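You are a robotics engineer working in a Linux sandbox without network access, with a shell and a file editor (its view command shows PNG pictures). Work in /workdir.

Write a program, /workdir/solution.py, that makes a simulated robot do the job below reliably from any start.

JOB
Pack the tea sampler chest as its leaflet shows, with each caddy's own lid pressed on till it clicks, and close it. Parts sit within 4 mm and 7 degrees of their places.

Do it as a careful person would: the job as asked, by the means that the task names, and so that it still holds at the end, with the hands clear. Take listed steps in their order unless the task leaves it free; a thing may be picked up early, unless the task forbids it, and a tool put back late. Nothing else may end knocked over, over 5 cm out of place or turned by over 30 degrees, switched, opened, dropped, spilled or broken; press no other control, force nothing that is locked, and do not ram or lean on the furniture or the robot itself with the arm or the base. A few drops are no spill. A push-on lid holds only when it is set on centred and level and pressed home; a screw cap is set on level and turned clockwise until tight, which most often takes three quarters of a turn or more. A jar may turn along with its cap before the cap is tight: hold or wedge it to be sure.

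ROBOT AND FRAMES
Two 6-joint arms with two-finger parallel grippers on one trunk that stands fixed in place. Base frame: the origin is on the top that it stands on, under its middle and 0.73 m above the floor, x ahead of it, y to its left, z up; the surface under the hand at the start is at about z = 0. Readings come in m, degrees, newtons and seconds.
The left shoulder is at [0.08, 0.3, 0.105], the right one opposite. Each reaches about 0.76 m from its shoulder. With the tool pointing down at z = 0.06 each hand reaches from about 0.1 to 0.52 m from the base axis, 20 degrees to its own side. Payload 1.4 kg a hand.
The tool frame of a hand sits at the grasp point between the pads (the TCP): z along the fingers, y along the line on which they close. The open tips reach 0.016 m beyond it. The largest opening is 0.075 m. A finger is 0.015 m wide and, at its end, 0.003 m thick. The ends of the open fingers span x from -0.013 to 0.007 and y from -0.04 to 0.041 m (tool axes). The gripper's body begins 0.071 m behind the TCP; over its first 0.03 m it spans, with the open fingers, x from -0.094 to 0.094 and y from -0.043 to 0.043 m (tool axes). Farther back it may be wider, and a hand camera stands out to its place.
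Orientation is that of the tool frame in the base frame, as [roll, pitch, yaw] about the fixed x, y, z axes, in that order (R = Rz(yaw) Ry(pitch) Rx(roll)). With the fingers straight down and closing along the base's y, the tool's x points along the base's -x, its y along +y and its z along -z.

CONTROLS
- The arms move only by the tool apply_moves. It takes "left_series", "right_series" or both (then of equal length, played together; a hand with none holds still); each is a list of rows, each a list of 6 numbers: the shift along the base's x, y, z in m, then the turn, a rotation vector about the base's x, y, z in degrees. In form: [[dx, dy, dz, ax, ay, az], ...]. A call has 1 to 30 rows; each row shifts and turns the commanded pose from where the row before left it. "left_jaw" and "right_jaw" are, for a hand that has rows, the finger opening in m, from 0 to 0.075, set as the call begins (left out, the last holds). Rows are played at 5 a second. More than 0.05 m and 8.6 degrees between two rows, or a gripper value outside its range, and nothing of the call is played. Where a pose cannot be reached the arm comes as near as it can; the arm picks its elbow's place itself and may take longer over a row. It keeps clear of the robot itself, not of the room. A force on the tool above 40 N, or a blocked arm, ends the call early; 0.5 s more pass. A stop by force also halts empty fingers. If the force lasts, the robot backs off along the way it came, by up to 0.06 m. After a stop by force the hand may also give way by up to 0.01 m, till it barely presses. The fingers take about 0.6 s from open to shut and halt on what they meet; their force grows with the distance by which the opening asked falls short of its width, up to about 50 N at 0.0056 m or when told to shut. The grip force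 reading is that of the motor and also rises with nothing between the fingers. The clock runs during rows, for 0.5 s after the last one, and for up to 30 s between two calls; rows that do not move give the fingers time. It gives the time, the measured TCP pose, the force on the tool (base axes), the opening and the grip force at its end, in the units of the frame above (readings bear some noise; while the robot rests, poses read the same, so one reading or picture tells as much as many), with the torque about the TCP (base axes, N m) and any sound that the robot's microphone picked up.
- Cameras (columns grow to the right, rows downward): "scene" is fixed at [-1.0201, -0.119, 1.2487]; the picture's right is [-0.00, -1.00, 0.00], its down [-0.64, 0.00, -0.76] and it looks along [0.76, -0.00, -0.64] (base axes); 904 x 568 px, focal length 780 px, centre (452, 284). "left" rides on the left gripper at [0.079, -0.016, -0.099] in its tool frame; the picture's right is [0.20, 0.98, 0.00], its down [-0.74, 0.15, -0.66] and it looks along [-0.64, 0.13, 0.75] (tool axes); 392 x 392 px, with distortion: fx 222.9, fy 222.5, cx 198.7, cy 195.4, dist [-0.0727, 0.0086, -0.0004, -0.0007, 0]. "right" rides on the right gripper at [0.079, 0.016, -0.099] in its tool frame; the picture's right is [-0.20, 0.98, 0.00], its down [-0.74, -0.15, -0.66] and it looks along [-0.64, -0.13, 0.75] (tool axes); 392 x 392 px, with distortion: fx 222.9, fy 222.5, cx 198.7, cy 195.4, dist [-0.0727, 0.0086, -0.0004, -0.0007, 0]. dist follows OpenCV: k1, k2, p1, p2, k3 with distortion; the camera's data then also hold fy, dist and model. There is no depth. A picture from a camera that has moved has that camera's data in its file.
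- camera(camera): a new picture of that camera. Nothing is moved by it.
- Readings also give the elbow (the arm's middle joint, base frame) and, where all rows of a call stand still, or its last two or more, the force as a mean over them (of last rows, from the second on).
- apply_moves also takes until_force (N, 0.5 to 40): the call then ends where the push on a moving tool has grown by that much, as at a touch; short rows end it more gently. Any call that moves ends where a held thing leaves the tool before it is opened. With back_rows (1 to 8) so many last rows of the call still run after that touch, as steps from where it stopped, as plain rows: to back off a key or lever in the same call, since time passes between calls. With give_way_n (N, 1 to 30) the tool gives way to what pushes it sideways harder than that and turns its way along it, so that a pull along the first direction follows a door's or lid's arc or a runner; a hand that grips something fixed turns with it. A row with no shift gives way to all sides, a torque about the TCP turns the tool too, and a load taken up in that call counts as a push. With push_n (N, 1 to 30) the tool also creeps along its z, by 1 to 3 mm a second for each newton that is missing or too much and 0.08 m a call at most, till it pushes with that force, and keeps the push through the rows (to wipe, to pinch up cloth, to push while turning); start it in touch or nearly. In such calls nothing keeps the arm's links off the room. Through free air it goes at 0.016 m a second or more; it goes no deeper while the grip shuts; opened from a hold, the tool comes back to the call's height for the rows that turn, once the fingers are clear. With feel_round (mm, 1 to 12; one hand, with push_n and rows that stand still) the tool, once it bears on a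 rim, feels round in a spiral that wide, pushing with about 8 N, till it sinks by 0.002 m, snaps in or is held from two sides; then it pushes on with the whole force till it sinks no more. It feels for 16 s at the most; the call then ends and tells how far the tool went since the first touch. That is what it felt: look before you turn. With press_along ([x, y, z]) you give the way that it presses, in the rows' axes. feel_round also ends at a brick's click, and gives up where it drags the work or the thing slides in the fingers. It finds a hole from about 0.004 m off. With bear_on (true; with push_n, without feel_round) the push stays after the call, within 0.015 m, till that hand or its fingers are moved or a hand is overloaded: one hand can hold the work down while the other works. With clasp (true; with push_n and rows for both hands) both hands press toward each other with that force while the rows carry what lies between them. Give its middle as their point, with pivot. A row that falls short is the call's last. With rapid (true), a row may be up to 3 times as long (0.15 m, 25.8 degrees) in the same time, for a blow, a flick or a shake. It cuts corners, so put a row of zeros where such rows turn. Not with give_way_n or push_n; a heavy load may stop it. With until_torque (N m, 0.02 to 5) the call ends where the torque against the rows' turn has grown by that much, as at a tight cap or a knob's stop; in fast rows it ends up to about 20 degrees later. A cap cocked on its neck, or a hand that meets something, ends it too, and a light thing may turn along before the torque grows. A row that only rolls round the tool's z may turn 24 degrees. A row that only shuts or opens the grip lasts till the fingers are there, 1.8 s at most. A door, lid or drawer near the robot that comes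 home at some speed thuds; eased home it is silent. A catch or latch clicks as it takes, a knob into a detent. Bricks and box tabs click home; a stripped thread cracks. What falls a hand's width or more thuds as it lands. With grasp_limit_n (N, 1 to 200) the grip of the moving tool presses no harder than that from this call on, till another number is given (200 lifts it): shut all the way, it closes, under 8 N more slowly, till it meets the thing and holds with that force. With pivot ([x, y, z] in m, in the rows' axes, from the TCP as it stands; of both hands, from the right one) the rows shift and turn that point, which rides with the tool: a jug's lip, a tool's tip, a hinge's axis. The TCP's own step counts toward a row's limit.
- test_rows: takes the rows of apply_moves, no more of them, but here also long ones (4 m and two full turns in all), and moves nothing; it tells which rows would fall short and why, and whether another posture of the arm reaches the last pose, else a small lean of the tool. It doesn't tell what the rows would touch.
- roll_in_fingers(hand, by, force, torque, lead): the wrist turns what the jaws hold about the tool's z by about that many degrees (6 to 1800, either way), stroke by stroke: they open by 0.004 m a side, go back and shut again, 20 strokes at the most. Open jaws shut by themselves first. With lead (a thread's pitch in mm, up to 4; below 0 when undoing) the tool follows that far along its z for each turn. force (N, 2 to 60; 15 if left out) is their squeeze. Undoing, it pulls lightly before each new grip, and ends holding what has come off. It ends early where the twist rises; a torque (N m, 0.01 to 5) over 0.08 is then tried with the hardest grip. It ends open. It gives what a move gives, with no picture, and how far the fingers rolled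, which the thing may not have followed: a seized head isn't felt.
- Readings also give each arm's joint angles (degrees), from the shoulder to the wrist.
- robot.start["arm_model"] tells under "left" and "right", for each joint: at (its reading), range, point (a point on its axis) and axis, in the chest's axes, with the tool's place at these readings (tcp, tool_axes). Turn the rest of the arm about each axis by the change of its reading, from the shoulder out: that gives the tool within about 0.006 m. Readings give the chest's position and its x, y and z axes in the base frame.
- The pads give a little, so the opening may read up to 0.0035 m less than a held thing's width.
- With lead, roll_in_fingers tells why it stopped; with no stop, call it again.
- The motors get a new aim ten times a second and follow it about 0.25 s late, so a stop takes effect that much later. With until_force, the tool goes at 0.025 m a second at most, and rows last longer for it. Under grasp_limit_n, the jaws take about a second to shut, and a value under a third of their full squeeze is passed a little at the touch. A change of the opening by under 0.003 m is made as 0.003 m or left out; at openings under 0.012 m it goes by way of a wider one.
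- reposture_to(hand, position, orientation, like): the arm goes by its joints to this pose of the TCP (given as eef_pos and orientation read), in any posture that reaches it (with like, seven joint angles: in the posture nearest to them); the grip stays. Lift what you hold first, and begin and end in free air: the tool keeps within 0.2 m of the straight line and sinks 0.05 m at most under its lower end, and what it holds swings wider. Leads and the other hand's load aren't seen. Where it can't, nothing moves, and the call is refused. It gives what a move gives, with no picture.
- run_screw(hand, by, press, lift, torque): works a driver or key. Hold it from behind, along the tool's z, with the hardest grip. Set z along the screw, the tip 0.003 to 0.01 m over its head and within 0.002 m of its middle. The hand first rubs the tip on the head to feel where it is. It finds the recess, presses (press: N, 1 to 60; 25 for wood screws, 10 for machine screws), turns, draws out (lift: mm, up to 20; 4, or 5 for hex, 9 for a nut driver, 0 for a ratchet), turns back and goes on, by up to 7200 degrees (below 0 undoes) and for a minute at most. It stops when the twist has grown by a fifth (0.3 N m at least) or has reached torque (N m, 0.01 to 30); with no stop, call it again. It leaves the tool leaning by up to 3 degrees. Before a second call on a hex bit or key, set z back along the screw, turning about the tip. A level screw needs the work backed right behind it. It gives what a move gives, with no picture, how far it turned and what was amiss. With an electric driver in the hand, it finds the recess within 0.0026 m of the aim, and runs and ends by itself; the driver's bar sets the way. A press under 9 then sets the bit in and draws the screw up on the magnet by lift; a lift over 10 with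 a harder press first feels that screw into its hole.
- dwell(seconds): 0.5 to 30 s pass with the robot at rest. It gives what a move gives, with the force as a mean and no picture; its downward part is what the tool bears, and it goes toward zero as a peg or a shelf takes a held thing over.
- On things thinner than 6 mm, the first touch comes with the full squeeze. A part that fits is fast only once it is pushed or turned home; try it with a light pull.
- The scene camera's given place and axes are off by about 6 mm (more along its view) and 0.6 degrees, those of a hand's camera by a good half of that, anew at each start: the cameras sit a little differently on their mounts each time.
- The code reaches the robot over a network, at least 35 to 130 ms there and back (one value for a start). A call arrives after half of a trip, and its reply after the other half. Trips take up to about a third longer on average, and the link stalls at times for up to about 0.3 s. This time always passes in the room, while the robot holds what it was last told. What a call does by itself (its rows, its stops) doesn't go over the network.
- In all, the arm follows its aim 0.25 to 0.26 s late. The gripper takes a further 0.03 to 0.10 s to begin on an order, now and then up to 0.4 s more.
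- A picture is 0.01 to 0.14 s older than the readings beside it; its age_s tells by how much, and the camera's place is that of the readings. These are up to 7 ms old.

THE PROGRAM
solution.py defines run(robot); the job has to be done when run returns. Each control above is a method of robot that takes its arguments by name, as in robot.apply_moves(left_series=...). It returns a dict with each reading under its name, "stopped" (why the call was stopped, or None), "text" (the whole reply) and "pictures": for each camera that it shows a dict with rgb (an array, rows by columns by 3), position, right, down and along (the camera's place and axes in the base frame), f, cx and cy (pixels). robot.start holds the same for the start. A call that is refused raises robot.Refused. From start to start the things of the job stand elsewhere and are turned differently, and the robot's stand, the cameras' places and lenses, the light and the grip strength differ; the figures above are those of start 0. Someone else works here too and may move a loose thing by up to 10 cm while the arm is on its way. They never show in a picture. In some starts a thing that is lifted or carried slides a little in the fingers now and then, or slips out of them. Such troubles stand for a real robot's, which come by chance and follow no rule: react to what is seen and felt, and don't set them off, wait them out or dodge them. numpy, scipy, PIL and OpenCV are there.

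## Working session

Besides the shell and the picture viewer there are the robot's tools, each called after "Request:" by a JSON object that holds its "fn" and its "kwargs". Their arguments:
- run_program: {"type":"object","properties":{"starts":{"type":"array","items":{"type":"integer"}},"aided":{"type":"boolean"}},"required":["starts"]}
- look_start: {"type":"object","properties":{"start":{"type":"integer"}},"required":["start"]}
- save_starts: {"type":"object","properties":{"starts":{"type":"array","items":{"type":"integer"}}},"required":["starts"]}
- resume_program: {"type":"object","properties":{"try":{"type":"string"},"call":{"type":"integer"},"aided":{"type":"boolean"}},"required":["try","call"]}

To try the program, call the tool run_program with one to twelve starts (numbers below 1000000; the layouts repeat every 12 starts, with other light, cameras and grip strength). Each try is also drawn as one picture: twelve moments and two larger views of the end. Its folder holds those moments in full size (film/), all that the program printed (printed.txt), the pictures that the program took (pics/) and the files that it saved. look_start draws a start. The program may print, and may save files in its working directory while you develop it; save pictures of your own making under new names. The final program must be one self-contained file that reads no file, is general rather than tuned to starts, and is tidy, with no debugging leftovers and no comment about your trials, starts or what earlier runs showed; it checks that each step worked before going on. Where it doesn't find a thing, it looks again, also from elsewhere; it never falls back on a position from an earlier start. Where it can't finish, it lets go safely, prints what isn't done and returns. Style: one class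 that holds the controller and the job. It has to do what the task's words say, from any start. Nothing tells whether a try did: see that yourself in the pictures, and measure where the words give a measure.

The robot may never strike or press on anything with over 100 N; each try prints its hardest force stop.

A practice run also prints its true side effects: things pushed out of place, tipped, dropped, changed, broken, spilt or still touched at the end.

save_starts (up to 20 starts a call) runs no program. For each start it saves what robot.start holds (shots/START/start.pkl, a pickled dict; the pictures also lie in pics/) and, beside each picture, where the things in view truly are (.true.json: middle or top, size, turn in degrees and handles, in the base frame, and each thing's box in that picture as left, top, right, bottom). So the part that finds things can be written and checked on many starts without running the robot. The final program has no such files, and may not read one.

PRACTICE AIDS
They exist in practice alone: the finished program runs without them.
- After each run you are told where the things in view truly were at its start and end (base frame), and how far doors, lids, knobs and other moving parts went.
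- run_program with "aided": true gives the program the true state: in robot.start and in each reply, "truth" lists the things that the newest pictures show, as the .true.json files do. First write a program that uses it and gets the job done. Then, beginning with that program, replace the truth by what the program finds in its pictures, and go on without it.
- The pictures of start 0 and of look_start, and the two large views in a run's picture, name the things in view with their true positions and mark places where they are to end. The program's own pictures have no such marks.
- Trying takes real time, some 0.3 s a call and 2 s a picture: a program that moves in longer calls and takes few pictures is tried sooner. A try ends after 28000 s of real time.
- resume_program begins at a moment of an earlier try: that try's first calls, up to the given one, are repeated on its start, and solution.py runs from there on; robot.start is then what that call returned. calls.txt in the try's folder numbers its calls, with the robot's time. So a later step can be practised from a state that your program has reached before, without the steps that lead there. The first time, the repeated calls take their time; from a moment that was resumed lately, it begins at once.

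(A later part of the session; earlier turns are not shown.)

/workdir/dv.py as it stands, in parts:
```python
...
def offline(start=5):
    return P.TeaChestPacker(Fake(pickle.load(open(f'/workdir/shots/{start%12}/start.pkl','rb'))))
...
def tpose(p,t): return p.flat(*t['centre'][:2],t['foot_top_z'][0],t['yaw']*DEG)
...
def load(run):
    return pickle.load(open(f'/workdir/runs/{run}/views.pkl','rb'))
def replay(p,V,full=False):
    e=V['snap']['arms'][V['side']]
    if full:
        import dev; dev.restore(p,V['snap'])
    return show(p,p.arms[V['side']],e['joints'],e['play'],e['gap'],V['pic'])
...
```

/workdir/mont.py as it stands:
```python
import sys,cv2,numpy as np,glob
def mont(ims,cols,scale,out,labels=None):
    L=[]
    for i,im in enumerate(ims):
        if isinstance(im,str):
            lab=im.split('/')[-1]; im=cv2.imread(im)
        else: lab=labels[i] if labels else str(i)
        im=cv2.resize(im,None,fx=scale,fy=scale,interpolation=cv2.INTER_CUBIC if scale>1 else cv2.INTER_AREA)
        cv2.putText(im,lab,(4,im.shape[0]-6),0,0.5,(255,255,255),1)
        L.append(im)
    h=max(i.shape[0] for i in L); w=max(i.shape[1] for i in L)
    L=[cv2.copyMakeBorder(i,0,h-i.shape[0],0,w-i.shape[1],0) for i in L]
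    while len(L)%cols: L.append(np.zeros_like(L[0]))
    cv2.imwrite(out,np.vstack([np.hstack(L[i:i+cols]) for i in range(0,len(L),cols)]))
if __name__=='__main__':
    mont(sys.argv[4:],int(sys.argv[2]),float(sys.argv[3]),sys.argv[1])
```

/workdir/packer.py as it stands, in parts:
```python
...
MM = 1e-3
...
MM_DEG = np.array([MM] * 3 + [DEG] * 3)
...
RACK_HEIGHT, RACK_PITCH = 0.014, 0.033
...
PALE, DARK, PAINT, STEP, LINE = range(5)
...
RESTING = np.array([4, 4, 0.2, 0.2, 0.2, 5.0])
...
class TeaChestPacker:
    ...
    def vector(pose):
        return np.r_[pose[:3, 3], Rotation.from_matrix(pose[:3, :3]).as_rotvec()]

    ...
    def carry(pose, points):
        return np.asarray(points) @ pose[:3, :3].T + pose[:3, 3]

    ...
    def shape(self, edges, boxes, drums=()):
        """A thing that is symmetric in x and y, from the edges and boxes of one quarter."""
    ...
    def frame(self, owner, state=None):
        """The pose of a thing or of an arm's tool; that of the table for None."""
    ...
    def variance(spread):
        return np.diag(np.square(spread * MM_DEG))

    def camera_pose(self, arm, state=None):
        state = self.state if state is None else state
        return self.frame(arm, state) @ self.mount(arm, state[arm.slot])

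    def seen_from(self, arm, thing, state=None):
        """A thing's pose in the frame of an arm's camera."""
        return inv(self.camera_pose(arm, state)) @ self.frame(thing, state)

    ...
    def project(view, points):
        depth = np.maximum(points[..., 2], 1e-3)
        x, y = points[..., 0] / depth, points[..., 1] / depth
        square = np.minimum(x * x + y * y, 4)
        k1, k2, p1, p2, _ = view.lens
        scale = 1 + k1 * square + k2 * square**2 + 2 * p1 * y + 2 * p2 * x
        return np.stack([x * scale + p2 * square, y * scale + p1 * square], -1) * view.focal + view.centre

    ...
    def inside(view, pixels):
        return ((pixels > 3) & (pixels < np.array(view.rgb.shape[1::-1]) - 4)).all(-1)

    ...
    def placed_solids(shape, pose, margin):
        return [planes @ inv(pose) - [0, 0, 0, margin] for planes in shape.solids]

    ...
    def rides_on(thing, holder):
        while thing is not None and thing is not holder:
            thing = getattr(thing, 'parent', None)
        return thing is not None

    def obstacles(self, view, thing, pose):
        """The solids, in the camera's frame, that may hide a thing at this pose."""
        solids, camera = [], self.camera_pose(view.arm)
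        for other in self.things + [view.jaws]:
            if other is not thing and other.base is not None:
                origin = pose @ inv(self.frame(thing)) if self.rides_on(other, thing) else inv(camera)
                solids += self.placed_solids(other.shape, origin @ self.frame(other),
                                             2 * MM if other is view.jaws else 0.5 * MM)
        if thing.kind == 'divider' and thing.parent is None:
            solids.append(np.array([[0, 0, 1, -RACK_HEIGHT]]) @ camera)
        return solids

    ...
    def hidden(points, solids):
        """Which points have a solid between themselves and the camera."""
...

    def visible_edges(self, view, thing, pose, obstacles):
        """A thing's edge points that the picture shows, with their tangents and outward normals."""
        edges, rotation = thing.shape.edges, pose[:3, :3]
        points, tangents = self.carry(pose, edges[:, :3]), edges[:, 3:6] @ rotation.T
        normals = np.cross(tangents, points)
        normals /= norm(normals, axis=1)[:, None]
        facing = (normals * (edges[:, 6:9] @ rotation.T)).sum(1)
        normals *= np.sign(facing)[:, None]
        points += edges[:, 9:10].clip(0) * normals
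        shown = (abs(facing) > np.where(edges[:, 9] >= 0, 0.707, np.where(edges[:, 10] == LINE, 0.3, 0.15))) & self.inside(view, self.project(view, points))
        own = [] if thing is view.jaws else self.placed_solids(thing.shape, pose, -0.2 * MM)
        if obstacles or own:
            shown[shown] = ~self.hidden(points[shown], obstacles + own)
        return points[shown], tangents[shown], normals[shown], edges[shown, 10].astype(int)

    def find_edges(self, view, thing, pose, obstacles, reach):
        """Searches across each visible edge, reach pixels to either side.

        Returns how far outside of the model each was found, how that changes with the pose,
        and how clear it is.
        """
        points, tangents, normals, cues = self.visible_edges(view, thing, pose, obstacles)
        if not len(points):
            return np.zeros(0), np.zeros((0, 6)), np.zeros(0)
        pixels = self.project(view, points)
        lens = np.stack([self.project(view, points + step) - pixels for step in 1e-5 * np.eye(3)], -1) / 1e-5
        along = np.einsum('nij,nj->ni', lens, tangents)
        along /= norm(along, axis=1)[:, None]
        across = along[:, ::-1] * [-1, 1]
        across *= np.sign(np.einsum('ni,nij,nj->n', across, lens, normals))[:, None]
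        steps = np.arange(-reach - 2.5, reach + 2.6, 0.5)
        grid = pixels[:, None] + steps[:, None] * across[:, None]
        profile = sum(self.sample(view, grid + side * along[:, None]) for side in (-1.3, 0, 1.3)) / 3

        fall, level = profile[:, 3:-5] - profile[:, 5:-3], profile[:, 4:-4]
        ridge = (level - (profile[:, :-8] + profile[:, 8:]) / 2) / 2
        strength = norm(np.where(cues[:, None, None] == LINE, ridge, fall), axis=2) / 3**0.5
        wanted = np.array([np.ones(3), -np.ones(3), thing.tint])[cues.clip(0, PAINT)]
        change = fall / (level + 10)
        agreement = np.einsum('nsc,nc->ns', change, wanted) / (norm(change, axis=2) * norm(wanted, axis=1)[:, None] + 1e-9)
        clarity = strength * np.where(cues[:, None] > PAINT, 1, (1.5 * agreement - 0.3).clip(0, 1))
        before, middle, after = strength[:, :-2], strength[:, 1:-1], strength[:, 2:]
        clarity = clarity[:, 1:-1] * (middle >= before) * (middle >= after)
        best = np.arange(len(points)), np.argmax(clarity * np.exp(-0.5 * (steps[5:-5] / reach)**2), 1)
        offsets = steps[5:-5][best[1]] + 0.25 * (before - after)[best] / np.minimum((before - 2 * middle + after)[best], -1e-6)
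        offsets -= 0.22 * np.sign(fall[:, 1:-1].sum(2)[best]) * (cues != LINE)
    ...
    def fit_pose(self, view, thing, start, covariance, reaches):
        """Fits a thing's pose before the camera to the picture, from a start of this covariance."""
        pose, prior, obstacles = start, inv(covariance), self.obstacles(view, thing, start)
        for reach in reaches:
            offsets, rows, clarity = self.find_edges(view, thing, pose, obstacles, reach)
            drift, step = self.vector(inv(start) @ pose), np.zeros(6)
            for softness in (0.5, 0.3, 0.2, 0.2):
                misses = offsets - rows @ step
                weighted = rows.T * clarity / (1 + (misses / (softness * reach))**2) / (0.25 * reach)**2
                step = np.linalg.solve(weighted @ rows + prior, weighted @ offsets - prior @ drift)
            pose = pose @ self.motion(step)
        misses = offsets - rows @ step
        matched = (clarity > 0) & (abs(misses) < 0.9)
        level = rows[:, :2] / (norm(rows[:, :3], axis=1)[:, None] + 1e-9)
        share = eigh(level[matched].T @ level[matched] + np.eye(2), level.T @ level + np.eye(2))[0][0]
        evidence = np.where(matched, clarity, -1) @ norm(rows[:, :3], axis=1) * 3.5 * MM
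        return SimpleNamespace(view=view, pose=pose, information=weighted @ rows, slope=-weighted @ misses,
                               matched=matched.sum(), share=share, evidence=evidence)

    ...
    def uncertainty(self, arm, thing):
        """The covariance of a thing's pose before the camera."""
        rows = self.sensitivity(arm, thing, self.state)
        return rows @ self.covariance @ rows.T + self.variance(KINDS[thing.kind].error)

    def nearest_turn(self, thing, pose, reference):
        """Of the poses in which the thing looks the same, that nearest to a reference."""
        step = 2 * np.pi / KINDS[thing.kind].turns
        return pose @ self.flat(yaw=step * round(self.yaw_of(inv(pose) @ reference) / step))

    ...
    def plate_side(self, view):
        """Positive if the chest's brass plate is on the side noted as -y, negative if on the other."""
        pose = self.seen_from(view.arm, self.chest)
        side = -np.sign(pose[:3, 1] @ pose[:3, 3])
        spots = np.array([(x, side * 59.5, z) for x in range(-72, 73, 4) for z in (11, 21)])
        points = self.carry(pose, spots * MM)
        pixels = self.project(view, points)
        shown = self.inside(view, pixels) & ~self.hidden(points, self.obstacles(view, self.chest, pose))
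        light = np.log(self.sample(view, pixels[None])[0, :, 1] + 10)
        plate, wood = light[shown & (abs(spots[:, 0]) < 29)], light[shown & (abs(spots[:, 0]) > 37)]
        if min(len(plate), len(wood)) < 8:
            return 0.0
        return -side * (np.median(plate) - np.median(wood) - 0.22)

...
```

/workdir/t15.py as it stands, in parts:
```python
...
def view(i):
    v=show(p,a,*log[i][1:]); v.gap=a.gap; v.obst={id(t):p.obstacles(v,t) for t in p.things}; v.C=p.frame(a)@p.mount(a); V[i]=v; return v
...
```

```bash
cd /workdir && sed -n 960,1242p packer.py; cat dev.py dv.py ov.py
```

```text
    @staticmethod
    def hand_points(opening):
        """Points over the fingers, the gripper and the wrist in the tool frame, and the room each needs."""
        points = []
        for z in np.r_[15, 12:-47:-4]:
            front = np.interp(-z, [-15, -12, 46], [5.5, 8.8, 64])
            thickness = np.interp(-z, [-13, 11.5, 46], [3.4, 9.25, 36])
            points += [(x, side * (opening / MM / 2 - 0.5 + y), z, max(0, -z / 12))
                       for x in np.linspace(-front, 7, 4) for y in (0, thickness) for side in (-1, 1)]
        points += [(x, y, z, 6) for x in np.linspace(-94, 10, 6) for y in (-46, -15, 15, 46) for z in (-71, -105)]
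        points += [(x, y, z, 4) for x, z in ((95, -85), (79, -99), (110, -103)) for y in (-38, -13, 13, 38)]
        points += [(70 * np.cos(angle) - 44, 70 * np.sin(angle), -140, 6) for angle in np.arange(12) * 30 * DEG]
        return np.array(points) * MM

    def surroundings(self, arm, *left_out):
        """The solids that an arm has to keep clear of."""
        other = self.left if arm is self.right else self.right
        solids = self.fixtures + [self.box((-100, 100), (-100, 100), (-250, 15)) @ inv(self.tool(other))]
        for thing in self.things:
            if thing.base is not None and not any(thing is spared for spared in left_out):
                solids += self.placed_solids(thing.shape, self.frame(thing), 0)
        return solids

    def room(self, pose, points, solids):
        """How far points of the hand stay from the solids; negative if they reach into one."""
        planes, firsts = np.vstack(solids), np.cumsum([0] + [len(solid) for solid in solids[:-1]])
        distances = self.carry(pose, points[:, :3]) @ planes[:, :3].T + planes[:, 3]
        return (np.maximum.reduceat(distances, firsts, axis=1).min(1) - points[:, 3]).min()

    def ease(self, arm, pose, lift, points, solids):
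        """A score for working at a pose and straight above it."""
        margin = min(self.margin(arm, pose), self.margin(arm, self.raised(pose, lift))) / DEG
        if margin < 1:
            return OUT_OF_REACH + margin
        room = min(self.room(self.raised(pose, height), points, solids) for height in (0, lift)) / MM
        twist = abs(self.solve(arm, pose)[4:]) @ [0.1, 0.02] / DEG
        return min(margin, 6) + 2 * min(room, 8) + 10 * min(room + 2, 0) - twist

    def best_turn(self, arm, thing, pose, grasp, opening, solids):
        """Of a thing's like turns at a pose, that which suits a grasp best, and its score."""
        kind, points = KINDS[thing.kind], self.hand_points(opening)
        turns = [self.flat(yaw=2 * np.pi * step / kind.turns) for step in range(kind.turns)]
        scores = [self.ease(arm, pose @ turn @ grasp, kind.lift, points, solids) for turn in turns]
        return turns[np.argmax(scores)], max(scores)

    def plan(self, arm, thing, source, target, steepest):
        """The easiest grasp for taking a thing from one pose to another, or None."""
        kind, solids, ways = KINDS[thing.kind], self.surroundings(arm, thing), []
        for tilt in range(0, steepest + 1, 5):
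            grasp = self.hand_pose([thing.handhold, 0, kind.pinch], 0, tilt * DEG) @ self.flat(z=-PINCH)
            turn, taking = self.best_turn(arm, thing, source, grasp, kind.opening, solids)
            leaving = self.best_turn(arm, thing, target, grasp, kind.width, solids)[1]
            if min(taking, leaving) > -20:
                ways.append(SimpleNamespace(grasp=grasp, turn=turn, tilt=tilt, score=taking + leaving - 0.4 * tilt))
        return max(ways, key=lambda way: way.score, default=None)

    # ------------------------------------------------------------------ taking and leaving

    def gripping(self, arm, thing):
        return abs(arm.gap - KINDS[thing.kind].width + 1.5 * MM) < 2.4 * MM + 0.02 * arm.gap

    def take(self, arm, thing, target, steepest):
        """Takes a thing so that it can be put at a target.  Tells whether the hand holds it."""
        kind = KINDS[thing.kind]
        for _ in range(4):
            way = self.plan(arm, thing, self.frame(thing), target, steepest)
            if way is None:
                return False
            hover = self.raised(self.frame(thing) @ way.turn @ way.grasp, kind.hover)
            self.travel(arm, hover, **{arm.side + '_jaw': kind.opening})
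            if not self.sight(self.take_picture(arm), thing):
                self.locate(thing, arm)
            goal = self.frame(thing) @ way.turn @ way.grasp
            miss = self.difference(self.raised(goal, kind.hover), self.tool(arm))
            if norm(miss[:3]) < 10 * MM and norm(miss[3:]) < 8 * DEG:
                break
        else:
            return False
        self.move(arm, self.raised(goal, kind.hover * 0.8), 0.008)
        self.move(arm, goal, 0.008)
        if thing.kind != 'divider' and not self.track(self.take_picture(arm), thing):
            self.move(arm, self.raised(goal, kind.hover))
            return False
        for _ in range(3):
            goal = self.frame(thing) @ way.turn @ way.grasp
            miss = self.difference(goal, self.tool(arm))
            if norm(miss[:3]) > 1.6 * MM or norm(miss[3:]) > 1.2 * DEG:
                self.move(arm, goal, 0.004)
        self.set_jaw(arm, 0.0, kind.force)
        if not self.gripping(arm, thing):
            self.set_jaw(arm, kind.opening)
            self.move(arm, self.raised(goal, kind.hover))
            return False
        offset = self.vector(way.grasp @ inv(self.tool(arm)) @ self.frame(thing) @ way.turn)
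        self.attach(thing, arm, inv(way.grasp) @ self.motion(offset * [1, 0, 1, 0, 1, 0]), GRIPPED)
        arm.held = thing
        self.move(arm, self.raised(self.tool(arm), kind.lift), 0.008)
        return True

    def in_hand(self, arm):
        return inv(self.tool(arm)) @ self.frame(arm.held)

    def bring(self, arm, holder, seat):
        """Carries the held thing over its seat on a holder.  Returns the seat, turned to suit."""
        thing = arm.held
        kind = KINDS[thing.kind]
        for _ in range(4):
            grasp = inv(self.in_hand(arm))
            seat = seat @ self.best_turn(arm, thing, self.frame(holder) @ seat, grasp, kind.width,
                                         self.surroundings(arm, thing))[0]
            self.travel(arm, self.raised(self.frame(holder) @ seat @ grasp, kind.lift))
            view = self.take_picture(arm)
            self.track(view, thing)
            if holder and not self.sight(view, self.chest):
                self.locate(self.chest, arm)
            if holder and holder is not self.chest:
                self.track(view, holder)
            if norm(self.misfit(thing, holder, seat)[:2]) < 8 * MM:
                break
        return seat

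    def misfit(self, thing, holder, seat):
        """A thing's shift and turn from its seat on a holder, in the seat's axes."""
        pose = self.frame(thing)
        return self.vector(inv(self.nearest_turn(thing, self.frame(holder) @ seat, pose)) @ pose)

    def guide(self, arm, holder, seat, *waypoints, sway=(0, 0), touching=True):
        """Leads the held thing through offsets from its seat, and returns its misfit.

        A waypoint gives the rows to take, x, y and z in mm, and roll and pitch in degrees.
        Swaying in x and y lets edges that catch slip into place.
        """
        origin, grasp = self.frame(holder) @ seat, inv(self.in_hand(arm))
        last, path = self.misfit(arm.held, holder, seat) / MM_DEG, []
        for rows, *offset in waypoints:
            offset = np.r_[offset, np.zeros(6 - len(offset))]
            for step in np.linspace(last, offset, rows + 1)[1:]:
                step[:2] += sway * np.sin(2 * np.pi * len(path) / np.array([8, 6]))
                path.append(self.solve(arm, origin @ self.motion(step * MM_DEG) @ grasp))
            last = offset
        self.follow(arm, path, touching)
        return self.misfit(arm.held, holder, seat) / MM_DEG

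    def recheck(self, arm, *things):
        view = self.take_picture(arm)
        for thing in (arm.held, self.chest, *things):
            self.track(view, thing)

    def slot_in(self, arm, chest, seat):
        """Puts the held divider in: one end first, then against that wall, then level and down."""
        half = arm.held.shape.size[0] / MM
        pose, grasp = self.raised(self.frame(chest) @ seat, 0.04), inv(self.in_hand(arm))
        end = max((1, -1), key=lambda end: self.margin(arm, pose @ self.motion([0, 0, 0, 0, 0.1 * end, 0]) @ grasp))
        pitch = end * 5.5 / half / DEG
        self.guide(arm, chest, seat, (5, -1.5 * end, 0, 44, 0, pitch), touching=False)
        self.recheck(arm)
        self.guide(arm, chest, seat, (28, -1.5 * end, 0, 25, 0, pitch), sway=(0, 1.5))
        self.guide(arm, chest, seat, (4, 5 * end, 0, 25, 0, pitch), (2, 5 * end, 0, 25, 0, pitch),
                   (10, 4 * end, 0, 18, 0, 0))
        if half < 60:
            self.guide(arm, chest, seat, (4, 0, 0, 17), (20, 0, 0, 8), sway=(4, 0))
        return self.guide(arm, chest, seat, (8, 0, 0, -5))[2] < 2

    def stand_in(self, arm, chest, seat):
        """Lowers the held caddy into its cell."""
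        self.guide(arm, chest, seat, (7, 0, 0, 40), touching=False)
        self.recheck(arm)
        if self.guide(arm, chest, seat, (22, 0, 0, 24), sway=(1, 1))[2] > 29:
            return False
        return self.guide(arm, chest, seat, (10, 0, 0, 2))[2] < 6.5

    def push(self, arm, pose, force):
        """Presses down at a pose.  The joints are led past it as far as they will give, so that the tool stays upright."""
        joints = self.solve(arm, pose)
        give = -force * self.jacobian(arm, joints)[2] / STIFFNESS
        self.follow(arm, [joints + give * share for share in (0.2, 0.4, 0.6, 0.8, 0.9, 1, 1)], touching=True)

    def press_on(self, arm, caddy, seat):
        """Sets the held lid on its caddy and presses it till it clicks."""
        self.guide(arm, caddy, seat, (5, 0, 0, 13), touching=False)
        self.recheck(arm, caddy)
        self.guide(arm, caddy, seat, (12, 0, 0, -1))
        pose = self.frame(caddy) @ seat @ inv(self.in_hand(arm))
        for force in (8, 15, 22, 30):
            self.push(arm, pose, force)
        self.guide(arm, caddy, seat, (4, 0, 0, -2))
        return True

    def close_over(self, arm, chest, seat):
        """Slides the held chest lid over the liner."""
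        self.guide(arm, chest, seat, (10, 0, 0, 15), touching=False)
        self.recheck(arm)
        self.guide(arm, chest, seat, (28, 0, 0, 2), sway=(2, 2))
        return self.guide(arm, chest, seat, (8, 0, 0, -6))[2] < 2

    def release(self, arm, holder, seat):
        """Leaves the held thing in its seat, and takes the fingers up, out of the way."""
        thing = arm.held
        kind = KINDS[thing.kind]
        self.attach(thing, holder, self.nearest_turn(thing, seat, inv(self.frame(holder)) @ self.frame(thing)), RELEASED)
        arm.held = None
        self.move(arm, self.tool(arm), touching=True)
        self.set_jaw(arm, kind.width + kind.slack)
        self.move(arm, self.raised(self.tool(arm), kind.hover), 0.008)

    # ------------------------------------------------------------------ the job

    def relay(self, thing, target):
        """Moves a thing to a free spot from which the right hand can take it to a target."""
        kind, source, ways = KINDS[thing.kind], self.frame(thing), []
        solids, outline = self.surroundings(self.right, thing), np.c_[thing.shape.edges[::5, :3], np.zeros(len(thing.shape.edges[::5]))]
        for azimuth in np.arange(-40, 75, 8) * DEG:
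            for radius in (0.26, 0.3, 0.34, 0.38, 0.42):
                place = self.right.foot + radius * np.array([np.cos(azimuth), np.sin(azimuth)])
                spot, distance = self.flat(*place, 0, azimuth - 20 * DEG), norm(place - source[:2, 3])
                room = self.room(spot, outline, solids)
                onward = distance < 0.3 and room > 0.015 and self.plan(self.right, thing, spot, target, kind.steepest)
                for arm in self.arms.values() if onward else ():
                    way = self.plan(arm, thing, source, spot, 45)
                    if way:
                        ways.append((way.score + onward.score + 200 * min(room, 0.04) - 30 * distance, arm, spot))
        if not ways:
            raise RuntimeError(f'the {thing.name} is out of reach')
        _, arm, spot = max(ways, key=lambda way: way[0])
        if self.take(arm, thing, spot, 45):
            self.guide(arm, None, self.bring(arm, None, spot), (14, 0, 0, -4))
            self.release(arm, None, spot)
            self.sight(self.take_picture(arm), thing)

    def seated(self, thing, holder, seat):
        """Looks whether a thing that was just let go sits in its place."""
        view = self.take_picture(self.right)
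        self.track(view, self.chest)
        if not self.track(view, thing):
            return False
        misfit = self.misfit(thing, holder, seat)
        return norm(misfit[:3]) < 3.5 * MM and norm(misfit[3:]) < 5 * DEG

    def install(self, thing, holder, seat, method):
        """Takes a thing and puts it in its seat by a method."""
        arm, steepest = self.right, KINDS[thing.kind].steepest
        for _ in range(4):
            target = self.frame(holder) @ seat
            if not arm.held:
                if not self.plan(arm, thing, self.frame(thing), target, steepest):
                    self.relay(thing, target)
                    continue
                if not self.take(arm, thing, target, steepest):
                    continue
                self.mark('took ' + thing.name)
            if method(arm, holder, self.bring(arm, holder, seat)):
                self.release(arm, holder, seat)
                if self.seated(thing, holder, seat):
                    return
                raise RuntimeError(f'the {thing.name} is not seated')
            self.move(arm, self.raised(self.tool(arm), KINDS[thing.kind].lift * 0.6))
        raise RuntimeError(f'the {thing.name} does not go into its place')

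    def steps(self):
        """The leaflet's steps, as (thing, holder, seat, method)."""
        chest, floor = self.chest, 6 * MM
        yield self.dividers[0], chest, self.flat(z=floor), self.slot_in
        for divider, x in zip(self.dividers[1:], (25.5, -25.5)):
            yield divider, chest, self.flat(x * MM, 0, floor, np.pi / 2), self.slot_in
        for colour in self.order:
            yield self.caddies[colour], chest, self.flat(*np.multiply(CELLS[colour], MM), floor), self.stand_in
        for colour in CELLS:
            yield self.lids[colour], self.caddies[colour], self.flat(z=46.5 * MM), self.press_on
        yield self.cover, chest, self.flat(z=30.7 * MM), self.close_over

    def pack(self):
        if not self.done:
            self.survey()
            self.order = sorted(CELLS, key=lambda colour: self.bearing(self.right, self.frame(self.caddies[colour]))[1])
            self.done = 1
            self.mark('surveyed')
        for number, step in enumerate(self.steps(), 1):
            if number >= self.done:
                self.install(*step)
                self.done += 1
                self.mark(f'done {number}')
        self.move(self.right, self.raised(self.tool(self.right), 0.02))
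# dev harness: records views, counts calls, checkpoints for resume
import sys,pickle,time,os,copy,traceback,numpy as np,cv2
sys.path.insert(0,'/workdir')
import packer as P
from packer import *
np.set_printoptions(precision=1,suppress=True,linewidth=170)
LOG=[None]
def log(*a):
    if LOG[0] is None: LOG[0]=open('dev.txt','w',buffering=1)
    print(*a,file=LOG[0])
class Tap:
    def __init__(s,robot): s.r=robot; s.start=robot.start; s.Refused=robot.Refused; s.n=0; s.truth=robot.start.get('truth'); s.log=[]; s.t=0
    def __getattr__(s,name):
        f=getattr(s.r,name)
        def g(**k):
            s.n+=1; r=f(**k); s.truth=r.get('truth') or s.truth; s.t=r.get('t',s.t)
            if 'pictures' in r and r['pictures']: s.pic=r['pictures']
            s.log.append((s.n,name,k,{a:b for a,b in r.items() if a not in('pictures','truth')}))
            odd={a:b for a,b in r.items() if a not in s.start and a not in('taken','truth','stopped') and 'mean' not in a and 'allow' not in a}
            if r.get('stopped') or odd: log('  !! #%d t%.1f'%(s.n,s.t),str(r.get('stopped'))[:70],str({a:b for a,b in odd.items() if not a.startswith('stopped')})[:200])
            return r
        return g
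def snapshot(p):
    ids={id(t):i for i,t in enumerate(p.things)}
    ref=lambda o:None if o is None else o.side if hasattr(o,'joints') else ids[id(o)]
    return dict(state=p.state.copy(),cov=p.covariance.astype(np.float32) if False else p.covariance.copy(),
      things=[{**{k:copy.deepcopy(v) for k,v in vars(t).items() if k not in('shape','parent','holder','seat','handhold')},'parent':ref(t.parent)} for t in p.things],
      arms={s:{**{k:copy.deepcopy(v) for k,v in vars(a).items() if k!='held'},'held':ref(a.held)} for s,a in p.arms.items()},
      extra={k:copy.deepcopy(v) for k,v in vars(p).items() if k in('fixtures','done','order')})
def restore(p,d):
    ref=lambda o:None if o is None else p.arms[o] if isinstance(o,str) else p.things[o]
    p.state,p.covariance=d['state'].copy(),d['cov'].astype(float)
    for t,e in zip(p.things,d['things']): vars(t).update(copy.deepcopy(e)); t.parent=ref(e['parent'])
    for s,e in d['arms'].items(): vars(p.arms[s]).update(copy.deepcopy(e)); p.arms[s].held=ref(e['held'])
    vars(p).update(copy.deepcopy(d['extra']))
def nm(t): return getattr(t,'name','jaws')
class Dev(P.TeaChestPacker):
    def __init__(s,robot):
        s.views=[]; s.marks={}; super().__init__(Tap(robot)); s.t0=time.time()
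    def take_picture(s,arm):
        d=snapshot(s); v=super().take_picture(arm)
        s.views.append(dict(n=s.robot.n,side=arm.side,snap=d,pic=s.robot.pic[arm.side],truth=s.robot.truth,by=[f.name for f in traceback.extract_stack()[-5:-1]])); v.index=len(s.views)-1
        return v
    def fit_pose(s,*a): s.lastfit=f=super().fit_pose(*a); return f
    def track(s,v,t):
        b=s.seen_from(v.arm,t); ok=super().track(v,t); f=s.lastfit
        log(f'   v{v.index} track {nm(t)} {ok} n{f.matched} s{f.share:.2f} e{f.evidence:.0f}',s.vector(inv(b)@s.seen_from(v.arm,t))/MM_DEG); return ok
    def search(s,vs,t):
        ok=super().search(vs,t); log(f'   v{vs[0].index} search {t.name} {ok}',s.frame(t)[:3,3]/MM if ok else ''); return ok
    def plan(s,arm,t,*a):
        w=super().plan(arm,t,*a); getattr(s,'quiet',0) or log(f'  plan {arm.side} {t.name}',w and (w.tilt,round(w.score))); return w
    def guide(s,arm,h,seat,*w,**k):
        m=super().guide(arm,h,seat,*w,**k); log(f'   #{s.robot.n} to',np.array(w[-1][1:],float),'->',m,'F',arm.force); return m
    def push(s,arm,pose,f):
        super().push(arm,pose,f); log(f'   #{s.robot.n} push {f} ->',s.difference(s.tool(arm),pose)/MM_DEG,'F',arm.force)
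    def relay(s,t,*a):
        s.quiet=True; log('  relay',t.name)
        try: super().relay(t,*a)
        finally: s.quiet=False
    def peek(s,t):
        s.take_picture(s.right); c=s.frame(t)[:2,3]
        x=min([x for x in s.robot.truth if x['name'].split()[-1]==t.name.split()[-1]],key=lambda x:norm(x['centre'][:2]-c)); log('   TRUE',x['centre'],x['yaw'],x['tilt'],x['foot_top_z'])
    def set_jaw(s,arm,o,*a):
        super().set_jaw(arm,o,*a); log(f'   #{s.robot.n} jaw {o/MM:.0f} -> {arm.gap/MM:.1f}',s.reply[arm.side+'_finger_force'])
    def mark(s,name):
        s.marks[name]=(s.robot.n,snapshot(s)); log('== %s call %d t %.0f real %.0f'%(name,s.robot.n,s.robot.t,time.time()-s.t0))
    def resume(s,run,name):
        n,d=pickle.load(open(f'/workdir/runs/{run}/marks.pkl','rb'))[name]; restore(s,d); s.robot.n=n
    def save(s):
        pickle.dump(s.views,open('views.pkl','wb')); pickle.dump(s.marks,open('marks.pkl','wb')); pickle.dump(s.robot.log,open('log.pkl','wb'))
    def true(s,name):
        return [t for t in s.robot.truth or [] if t['name']==name]

def main(robot,run=None,mark=None,patch=None):
    p=Dev(robot)
    try:
        if robot.start['t']>0: p.resume(run,mark)
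        if patch: patch(p)
        p.pack(); print('DONE')
    except (RuntimeError,LookupError) as e: print('FAILED',e); log('FAILED',e)
    finally: p.save()
# dev helpers: offline packer, overlays, dimension fits
import pickle,numpy as np,cv2,importlib,copy
import packer as P
from packer import *
from mont import mont
np.set_printoptions(precision=2,suppress=True,linewidth=170)
class Fake:
    def __init__(s,start): s.start=start; s.pic=None
    def camera(s,camera): return {'pictures':{camera:s.pic}}
def offline(start=5):
    return P.TeaChestPacker(Fake(pickle.load(open(f'/workdir/shots/{start%12}/start.pkl','rb'))))
def show(p,arm,joints,play,gap,pic):
    arm.joints,arm.play,arm.gap=joints,play,gap; p.robot.pic=pic
    v=p.take_picture(arm); v.raw=pic['rgb']; return v
def overlay(p,v,items,scale=2,crop=None,gamma=.8):
    """items: (thing,pose or None)"""
    im=cv2.resize((255*(v.raw[:,:,::-1]/255.)**gamma).astype(np.uint8),None,fx=scale,fy=scale,interpolation=cv2.INTER_CUBIC)
    cols=[(0,255,0),(255,255,0),(0,255,0),(255,0,255),(255,255,255)]
    for t,M in items:
        if M is None: M=p.seen_from(v.arm,t)
        pts,_,_,cu=p.visible_edges(v,t,M,p.obstacles(v,t,M))
        for u,c in zip((p.project(v,pts)+.5)*scale-.5,cu): cv2.circle(im,(int(u[0]*16),int(u[1]*16)),12,cols[c],-1,cv2.LINE_AA,4)
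    if crop:
        t,M=items[0]
        if M is None: M=p.seen_from(v.arm,t)
        c=(p.project(v,p.carry(M,[[0,0,t.shape.size[2]*.6 if hasattr(t.shape,'size') else 0]]))[0]*scale).astype(int); r=int(crop*scale)
        c=np.clip(c,0,im.shape[0]); im=cv2.copyMakeBorder(im,r,r,r,r,0)[c[1]:c[1]+2*r,c[0]:c[0]+2*r]
    return im
def tthing(p,name):
    w=name.split()
    if name=='sampler chest': return p.chest
    if name=='glazed chest lid': return p.cover
    if name=='long divider': return p.dividers[0]
    if name=='short divider': return p.dividers[1]
    if name.endswith('caddy lid'): return p.lids[w[0]]
    if name.endswith('caddy'): return p.caddies[w[1]]
def tpose(p,t): return p.flat(*t['centre'][:2],t['foot_top_z'][0],t['yaw']*DEG)
def cov(p,arm,t): return p.uncertainty(arm,t)
def load(run):
    return pickle.load(open(f'/workdir/runs/{run}/views.pkl','rb'))
def replay(p,V,full=False):
    e=V['snap']['arms'][V['side']]
    if full:
        import dev; dev.restore(p,V['snap'])
    return show(p,p.arms[V['side']],e['joints'],e['play'],e['gap'],V['pic'])
def mk(p,t,gap=None):
    if t.kind=='jaws': return p.jaws_shape(gap)
    if t.kind=='divider': return p.divider_shape(P.D['dl'] if 'long' in t.name else P.D['ds'])
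    return getattr(p,t.kind+'_shape')()
def adj(M):
    R=M[:3,:3]; x,y,z=M[:3,3]; K=np.array([[0,-z,y],[z,0,-x],[-y,x,0]]); return np.block([[R,K@R],[np.zeros((3,3)),R]])
def dimfit(p,obs,free,reaches=(5,4,3,2,2,2),camsd=(.5,.12),thingsd=(10,10,.3,.2,.2,10)):
    """obs: list of (view,cam pose,thing). Things' bases are changed."""
    views=list({id(v):v for v,_,_ in obs}.values()); things=list({id(t):t for _,_,t in obs}.values())
    vi={id(v):i for i,v in enumerate(views)}; ti={id(t):i for i,t in enumerate(things)}
    nd=len(free); n=nd+6*len(views)+6*len(things); x=np.zeros(n)
    pr=np.r_[np.full(nd,1/9.),np.tile(1/np.square(np.repeat(camsd,3)*MM_DEG),len(views)),np.tile(1/np.square(np.array(thingsd)*MM_DEG),len(things))]
    W={id(t):p.frame(t) for t in things}; OB={(id(v),id(t)):o for v,_,t in obs for o in [v.obst[id(t)]]}
    for R in reaches:
        A=np.diag(pr); b=-pr*x; b[:nd]=0; res=[]
        for v,C,t in obs:
            sv=slice(nd+6*vi[id(v)],nd+6*vi[id(v)]+6); st=slice(nd+6*len(views)+6*ti[id(t)],nd+6*len(views)+6*ti[id(t)]+6)
            M=p.motion(x[sv])@inv(C)@W[id(t)]@p.motion(x[st]); ob=OB[id(v),id(t)]
            t.shape=mk(p,t,v.gap); off,rows,w=p.find_edges(v,t,M,ob,R)
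            if len(off)==0: continue
            p0=p.visible_edges(v,t,M,ob)[0]; J=np.zeros((len(off),n)); ok=True
            for k,name in enumerate(free):
                P.D[name]+=1e-4; t.shape=mk(p,t,v.gap); p1=p.visible_edges(v,t,M,ob)[0]; P.D[name]-=1e-4
                if len(p1)!=len(p0): ok=False; break
                J[:,k]=(((p1-p0)@M[:3,:3])*rows[:,:3]).sum(1)/1e-4
            if not ok: continue
            J[:,sv]=rows@adj(inv(M)); J[:,st]=rows; w=w/(1+(off/(.25*R))**2)/(.25*R)**2/4
            A+=J.T@(J*w[:,None]); b+=J.T@(w*off); res.append(off[w>0])
        d=np.linalg.solve(A,b); x+=d
        for k,name in enumerate(free): P.D[name]+=d[k]
    sd=np.sqrt(np.diag(inv(A)))
    print({k:(round(float(P.D[k]),2),round(float(s),2)) for k,s in zip(free,sd)},'mad',np.median(abs(np.concatenate(res))).round(2))
    out=[]
    for v,C,t in obs:
        i=nd+6*vi[id(v)]; j=nd+6*len(views)+6*ti[id(t)]; t.shape=mk(p,t,v.gap); out.append((v,t,p.motion(x[i:i+6])@inv(C)@W[id(t)]@p.motion(x[j:j+6])))
    return out

def truths(V):
    T={}
    for v in V:
        for t in v['truth'] or []:
            k=t['name']
            if k=='short divider' and any(o['name']==k and abs(np.subtract(o['centre'],t['centre'])).max()>.01 for o in T.values() if o is T.get(k)): k+='2'
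            T.setdefault(k,t)
    return T
def errors(p,T,G=np.eye(4)):
    """estimated minus true, in the thing's frame; G: true->est"""
    out={}
    for t in p.things:
        if t.base is None: continue
        c=[x for x in T.values() if tthing(p,x['name']) is not None and tthing(p,x['name']).name==t.name]
        if not c: continue
        E=p.frame(t); M=min((G@tpose(p,x) for x in c),key=lambda M:norm(M[:2,3]-E[:2,3]))
        out[t.name+('2' if t is p.dividers[2] else '')]=p.vector(inv(p.nearest_turn(t,M,E))@E)/MM_DEG
    return out
# ov.py run scale crop(y0,y1,x0,x1) idx:thingindex,...
from dv import *
import sys
run=sys.argv[1]; sc=float(sys.argv[2]); y0,y1,x0,x1=[int(int(a)*sc) for a in sys.argv[3].split(',')]
V=load(run); p=offline(0); ims=[]; labs=[]
for a in sys.argv[4:]:
    i,_,ts=a.partition(':'); v=replay(p,V[int(i)],True); its=[]
    for t in ts.split(','):
        if t:
            th=p.things[int(t.rstrip('t'))]
            if t.endswith('t'): p.track(v,th)
            its.append((th,None))
    ims.append(overlay(p,v,its,sc)[y0:y1,x0:x1]); labs.append(a)
mont(ims,max(1,min(len(ims),1500//(x1-x0))),1,'v/a.png',labs)
```

```bash
cd /workdir && cp packer.py packer_v1.py && python - <<'E'
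import re
s=open('packer.py').read()
old=s[s.index("    def obstacles(self, view, thing, pose):"):s.index("    @staticmethod\n    def hidden(")]
new='''    def assembly(self, thing):
        """A thing with all that rides on it: edges, each with its tint, and solids."""
        edges, solids = [], []
        for part in [thing] + [other for other in self.things if self.rides_on(other.parent, thing)]:
            pose, rows = inv(self.frame(thing)) @ self.frame(part), part.shape.edges
            edges.append(np.c_[self.carry(pose, rows[:, :3]), rows[:, 3:6] @ pose[:3, :3].T, rows[:, 6:9] @ pose[:3, :3].T,
                               rows[:, 9:], np.tile(part.tint, (len(rows), 1))])
            solids += self.placed_solids(part.shape, pose, 0) if part.kind != 'jaws' else []
        return SimpleNamespace(edges=np.vstack(edges), solids=solids)

    def obstacles(self, view, thing):
        """The solids, in the camera's frame, that may hide a thing."""
        solids, camera = [], self.camera_pose(view.arm)
        for other in self.things + [view.jaws]:
            if other.base is not None and not self.rides_on(other, thing):
                solids += self.placed_solids(other.shape, inv(camera) @ self.frame(other),
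                                             2 * MM if other is view.jaws else 0.5 * MM)
        if thing.kind == 'divider' and thing.parent is None:
            solids.append(np.array([[0, 0, 1, -RACK_HEIGHT]]) @ camera)
        return solids

'''
s=s.replace(old,new)
old=s[s.index("    def visible_edges("):s.index("        if not len(points):\n            return np.zeros(0), np.zeros((0, 6))")]
new='''    def visible_edges(self, view, shape, pose, obstacles):
        """A shape's edge points that the picture shows, with their tangents, outward normals, cues and tints."""
        edges, rotation = shape.edges, pose[:3, :3]
        points, tangents = self.carry(pose, edges[:, :3]), edges[:, 3:6] @ rotation.T
        normals = np.cross(tangents, points)
        normals /= norm(normals, axis=1)[:, None]
        facing = (normals * (edges[:, 6:9] @ rotation.T)).sum(1)
        normals *= np.sign(facing)[:, None]
        points += edges[:, 9:10].clip(0) * normals
        least = np.where(edges[:, 9] >= 0, 0.707, np.where(edges[:, 10] == LINE, 0.3, 0.15))
        shown = (abs(facing) > least) & self.inside(view, self.project(view, points))
        solids = obstacles + self.placed_solids(shape, pose, -0.2 * MM)
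        if solids:
            shown[shown] = ~self.hidden(points[shown], solids)
        return points[shown], tangents[shown], normals[shown], edges[shown, 10].astype(int), edges[shown, 11:]

    def find_edges(self, view, shape, pose, obstacles, reach):
        """Searches across each visible edge, reach pixels to either side.

        Returns how far outside of the model each was found, how that changes with the pose,
        and how clear it is.
        """
        points, tangents, normals, cues, tints = self.visible_edges(view, shape, pose, obstacles)
'''
s=s.replace(old,new)
s=s.replace("wanted = np.array([np.ones(3), -np.ones(3), thing.tint])[cues.clip(0, PAINT)]","wanted = np.select([cues[:, None] == PALE, cues[:, None] == DARK], [1, -1], tints)")
s=s.replace("""        pose, prior, obstacles = start, inv(covariance), self.obstacles(view, thing, start)
        for reach in reaches:
            offsets, rows, clarity = self.find_edges(view, thing, pose, obstacles, reach)""","""        pose, prior, shape, obstacles = start, inv(covariance), self.assembly(thing), self.obstacles(view, thing)
        for reach in reaches:
            offsets, rows, clarity = self.find_edges(view, shape, pose, obstacles, reach)""")
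s=s.replace("self.obstacles(view, self.chest, pose))","self.obstacles(view, self.chest))")
s=s.replace("pose, rows = inv(self.frame(thing)) @ self.frame(part), part.shape.edges","pose, rows = inv(self.frame(thing)) @ self.frame(part) if part is not thing else np.eye(4), part.shape.edges")
open('packer.py','w').write(s)
s=open('dv.py').read()
s=s.replace("pts,_,_,cu=p.visible_edges(v,t,M,p.obstacles(v,t,M))","pts,_,_,cu,_=p.visible_edges(v,p.assembly(t),M,p.obstacles(v,t))")
open('dv.py','w').write(s)
E
cat > t30.py <<'E'
from dv import *
import sys,time
p=offline(0)
for run in sys.argv[1:]:
    V=load(run)
    for i,x in enumerate(V):
        if x['by'][-1] in('bring','recheck','seated'):
            v=replay(p,x,True); t=p.chest; t0=time.time()
            st,cv=p.seen_from(v.arm,t),p.uncertainty(v.arm,t)
            f=p.fit_pose(v,t,st,cv+p.variance(RESTING),(3,2,2))
            g=p.fit_pose(v,t,st,cv+p.variance(RESTING),(10,7,5,3,2,2))
            print(i,x['by'][-1],sum(p.rides_on(o,t) for o in p.things)-1,'n%d s%.2f e%.0f'%(f.matched,f.share,f.evidence),'n%d s%.2f'%(g.matched,g.share),p.vector(inv(st)@f.pose)/MM_DEG,'%.2fs'%(time.time()-t0))
E
ls runs | tail -12; python t30.py 014_start15
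```

```text
008_start20
008_start21
008_start22
008_start23
009_start12
009_start14
010_start14
011_start14
012_start14
012_start15
013_start15
014_start15
0 bring 6 n440 s0.70 e1353 n442 s0.70 [ 0.7 -0.1 -0.1 -0.7 -0.2 -0.2] 0.19s
1 recheck 6 n417 s0.70 e1409 n423 s0.71 [ 0.3 -0.3  0.3 -0.8 -0.2 -0.2] 0.15s
2 seated 7 n591 s0.72 e1893 n600 s0.74 [-0.5  2.2  0.6 -0.3 -0.2  0. ] 0.18s
5 bring 7 n506 s0.60 e1204 n509 s0.61 [ 0.4 -0.3  0.4 -0.6 -0.3 -0. ] 0.16s
6 recheck 7 n468 s0.55 e1248 n464 s0.55 [ 0.2 -0.6  0.4 -0.5 -0.4  0.1] 0.16s
7 seated 8 n509 s0.52 e844 n511 s0.53 [ 0.6 -0.7  0.9 -0.5 -0.1 -0.1] 0.19s
10 bring 8 n325 s0.33 e-245 n388 s0.47 [ 0.4  0.9  0.9  0.5  0.8 -0.9] 0.14s
```

```bash
cd /workdir && python ov.py 014_start15 2.5 0,330,40,340 7:0 10:0 && python ov.py 014_start15 2.5 0,330,40,340 10 10:0,6
```

```text
(no output)
```

View /workdir/v/a.png

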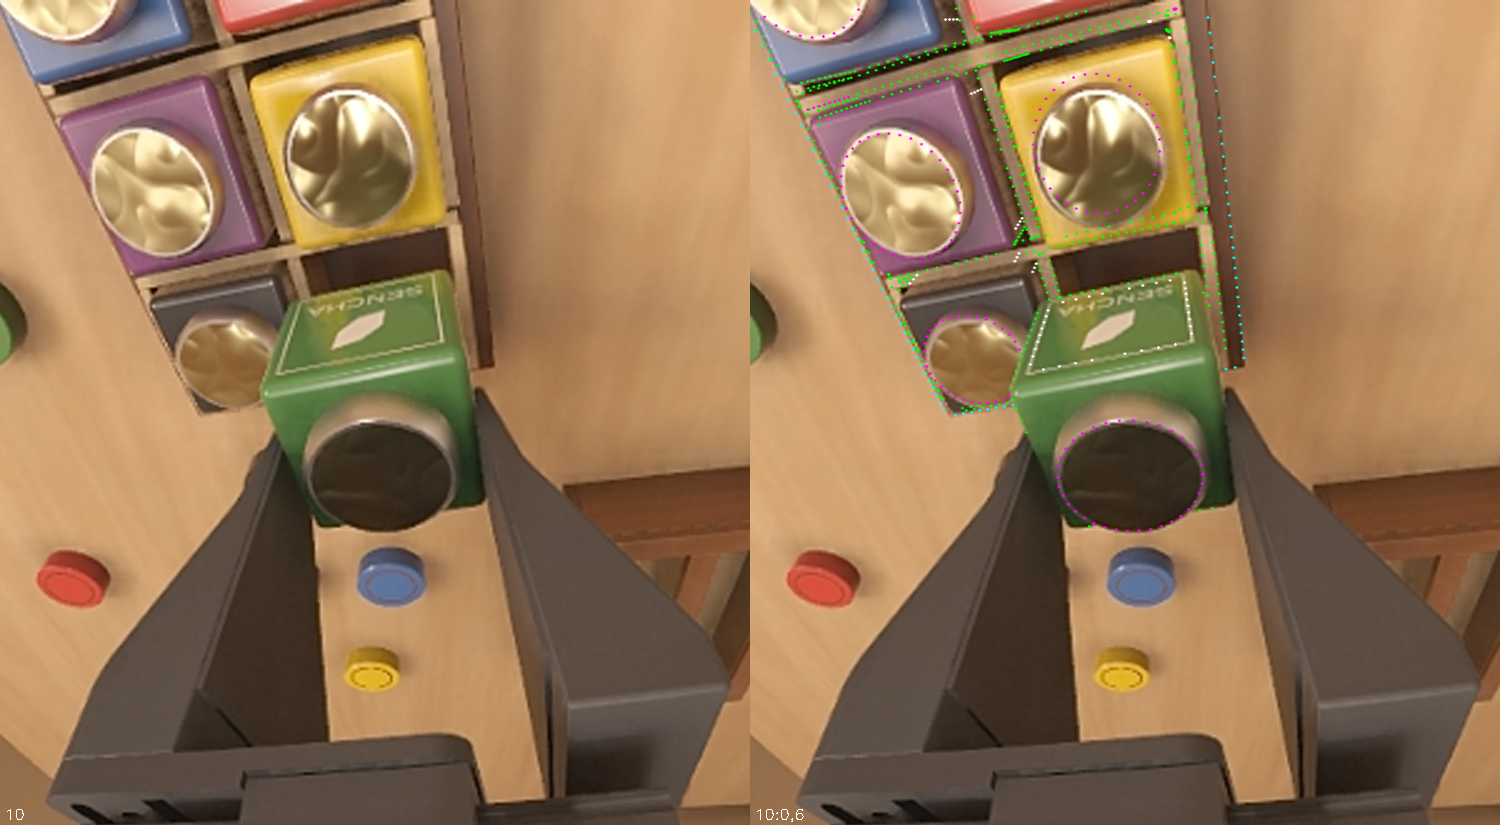

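```bash
cd /workdir && cut -c1-130 runs/014_start15/dev.txt | head -48; cat > t31.py <<'E'
from dv import *
import sys
p=offline(0); V=load(sys.argv[1]); x=V[int(sys.argv[2])]; v=replay(p,x,True)
for t in p.things:
    if t.parent is not None and not hasattr(t.parent,'joints'):
        print(t.name,(p.vector(inv(p.frame(t.parent))@p.frame(t))/MM_DEG).round(1),'sd',(np.sqrt(np.diag(p.covariance[t.slot,t.slot]))/MM_DEG).round(1))
C=p.frame(p.chest); print('chest',p.vector(C)/MM_DEG)
T={}
for y in V[:int(sys.argv[2])+1]:
    for t in y['truth'] or []: T[t['name']+str(round(t['centre'][0]*30)) if 'short' in t['name'] else t['name']]=t
Ct=tpose(p,T['sampler chest'])
for k,t in T.items():
    M=p.vector(inv(p.nearest_turn(p.chest,Ct,C))@tpose(p,t))/MM_DEG
    if abs(M[:2]).max()<80: print('  true',k,M.round(1),t['tilt'])
E
python t31.py 014_start15 10
```

```text
   v0 track purple caddy True n87 s0.61 e405 [ 0.6 -0.2 -0.1 -0.1  0.   0. ]
   v0 track chest True n222 s0.99 e1100 [ 0.4  0.1 -0.4 -0.  -0.   0. ]
   #170 to [ 0.  0. 40.] -> [ 0.6  0.  39.8 -0.2 -0.  -0.1] F [0.2 0.4 0.2]
   v1 track purple caddy True n97 s0.84 e491 [ 0.5 -0.2  0.1 -0.1 -0.4 -0. ]
   v1 track chest True n196 s0.97 e1083 [ 0.1 -0.1 -0.  -0.1  0.   0. ]
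   #172 to [ 0.  0. 24.] -> [-0.6 -0.4 24.8  0.1 -0.3  0.3] F [ 1.3 -0.5 -0.5]
   #173 to [0. 0. 2.] -> [-0.2 -0.1  3.5 -0.1  0.1  0. ] F [ 0.4 -0.5  2.1]
   #175 jaw 48 -> 48.6 0.1
   v2 track chest True n253 s0.98 e1304 [-0.6  2.3  0.2 -0.1  0.1  0.1]
   v2 track purple caddy True n67 s0.74 e236 [ 0.9 -0.4 -0.1 -0.1 -0.2  0. ]
== done 7 call 177 t 351 real 46
  plan right red caddy (0, 29)
  plan right red caddy (0, 29)
   v3 track red caddy True n98 s0.88 e428 [ 0.   0.1 -0.1 -0.   0.   0.3]
   v4 track red caddy True n104 s0.94 e609 [-0.5  0.2  0.1  0.   0.   0.2]
   #184 jaw 0 -> 43.2 33.5
== took red caddy call 185 t 368 real 72
   v5 track red caddy True n100 s0.85 e553 [ 0.6 -0.1  0.1 -0.1 -0.3 -0.1]
   v5 track chest True n262 s0.99 e1312 [ 0.4 -0.1 -0.1 -0.   0.  -0. ]
   #188 to [ 0.  0. 40.] -> [ 0.6  0.3 40.1 -0.1 -0.1  0.4] F [-0.2  0.3  0.6]
   v6 track red caddy True n83 s0.60 e368 [-0.2  0.1  0.  -0.   0.1 -0. ]
   v6 track chest True n224 s0.92 e1241 [ 0.2 -0.2  0.1 -0.  -0.   0. ]
   #190 to [ 0.  0. 24.] -> [-0.4  0.  24.7 -0.1 -0.2 -0.1] F [0.8 0.8 0.5]
   #191 to [0. 0. 2.] -> [ 0.1 -0.6  2.  -0.1 -0.1 -0. ] F [ 0.2 -0.9  2.4]
   #193 jaw 48 -> 48.2 0.1
   v7 track chest True n239 s0.90 e1280 [ 0.4 -0.3  0.3 -0.  -0.  -0.1]
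   v7 track red caddy True n55 s0.66 e141 [ 0.4 -1.2 -0.5 -0.2  0.1 -0. ]
== done 8 call 195 t 386 real 111
  plan right green caddy (0, 26)
  plan right green caddy (0, 26)
   v8 track green caddy True n111 s0.89 e497 [ 0.9  0.6  0.2  0.1 -0.  -0.4]
   v9 track green caddy True n108 s0.83 e569 [-0.2  0.2  0.2  0.1  0.   0.2]
   #201 jaw 0 -> 43.2 33.5
== took green caddy call 202 t 399 real 132
   v10 track green caddy True n107 s0.93 e633 [ 0.8 -0.1  0.2 -0.1 -0.4  0. ]
   v10 track chest False n98 s0.32 e249 [ 0.  0.  0. -0. -0.  0.]
   v10 search chest False 
   v11 search chest False 
   v12 search chest False 
   v13 search chest False 
   v14 search chest False 
   v15 search chest False 
   v16 search chest False 
   v17 search chest False 
   v18 search chest False 
   v19 search chest False 
   v20 search chest False 
   v21 search chest False 
long divider [ 0.6 -0.2  3.7  0.3  0.   0.1] sd [0.5 0.6 0.7 0.9 0.8 0.2]
short divider [25.7  0.3  2.6  0.4  0.1 89.8] sd [0.5 0.6 1.3 0.8 0.7 0.2]
short divider [-25.7  -0.2   5.9   0.1  -0.   90.1] sd [0.4 0.4 0.3 0.4 0.4 0.2]
red caddy [-49.9  25.9   5.7  -0.1  -0.   90. ] sd [0.5 0.5 0.3 0.4 0.4 0.6]
yellow caddy [-0.2 27.2  6.   0.1 -0.2  0.8] sd [0.6 0.4 0.3 0.4 0.4 0.6]
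blue caddy [-51.1 -26.1   6.   -0.2   0.1  89.3] sd [0.5 0.5 0.3 0.4 0.4 0.6]
purple caddy [  0.8 -25.9   5.9  -0.1  -0.2   0. ] sd [0.5 0.5 0.3 0.4 0.4 0.7]
black caddy [ 49.1 -25.2   6.3  -0.2   0.1  -0.5] sd [0.5 0.5 0.3 0.4 0.4 0.6]
chest [ 303.7 -271.7    0.6   -0.1   -0.1  -34.7]
  true sampler chest [ 0.  0.  0.  0.  0. -0.] 0
  true long divider [   0.8    0.6    6.    -0.    -0.  -180. ] 0
  true short divider10 [ 26.6   0.3   6.   -0.   -0.  -90. ] 0
  true short divider9 [-25.    0.8   6.   -0.   -0.  -91. ] 1
  true small yellow caddy [  2.7  27.5   6.   -0.   -0.  -90. ] 0
  true small green caddy [51.3 26.1 71.   0.   0.  -0. ] 1
  true small blue caddy [-51.9 -25.3   6.    0.    0.   -2. ] 0
  true small purple caddy [  -0.8  -25.     6.    -0.    -0.  -180. ] 0
  true small black caddy [ 50.2 -24.7   6.   -0.   -0.  -91. ] 0
  true small red caddy [-50.8  25.5   6.   -0.   -0.  -90. ] 0
```

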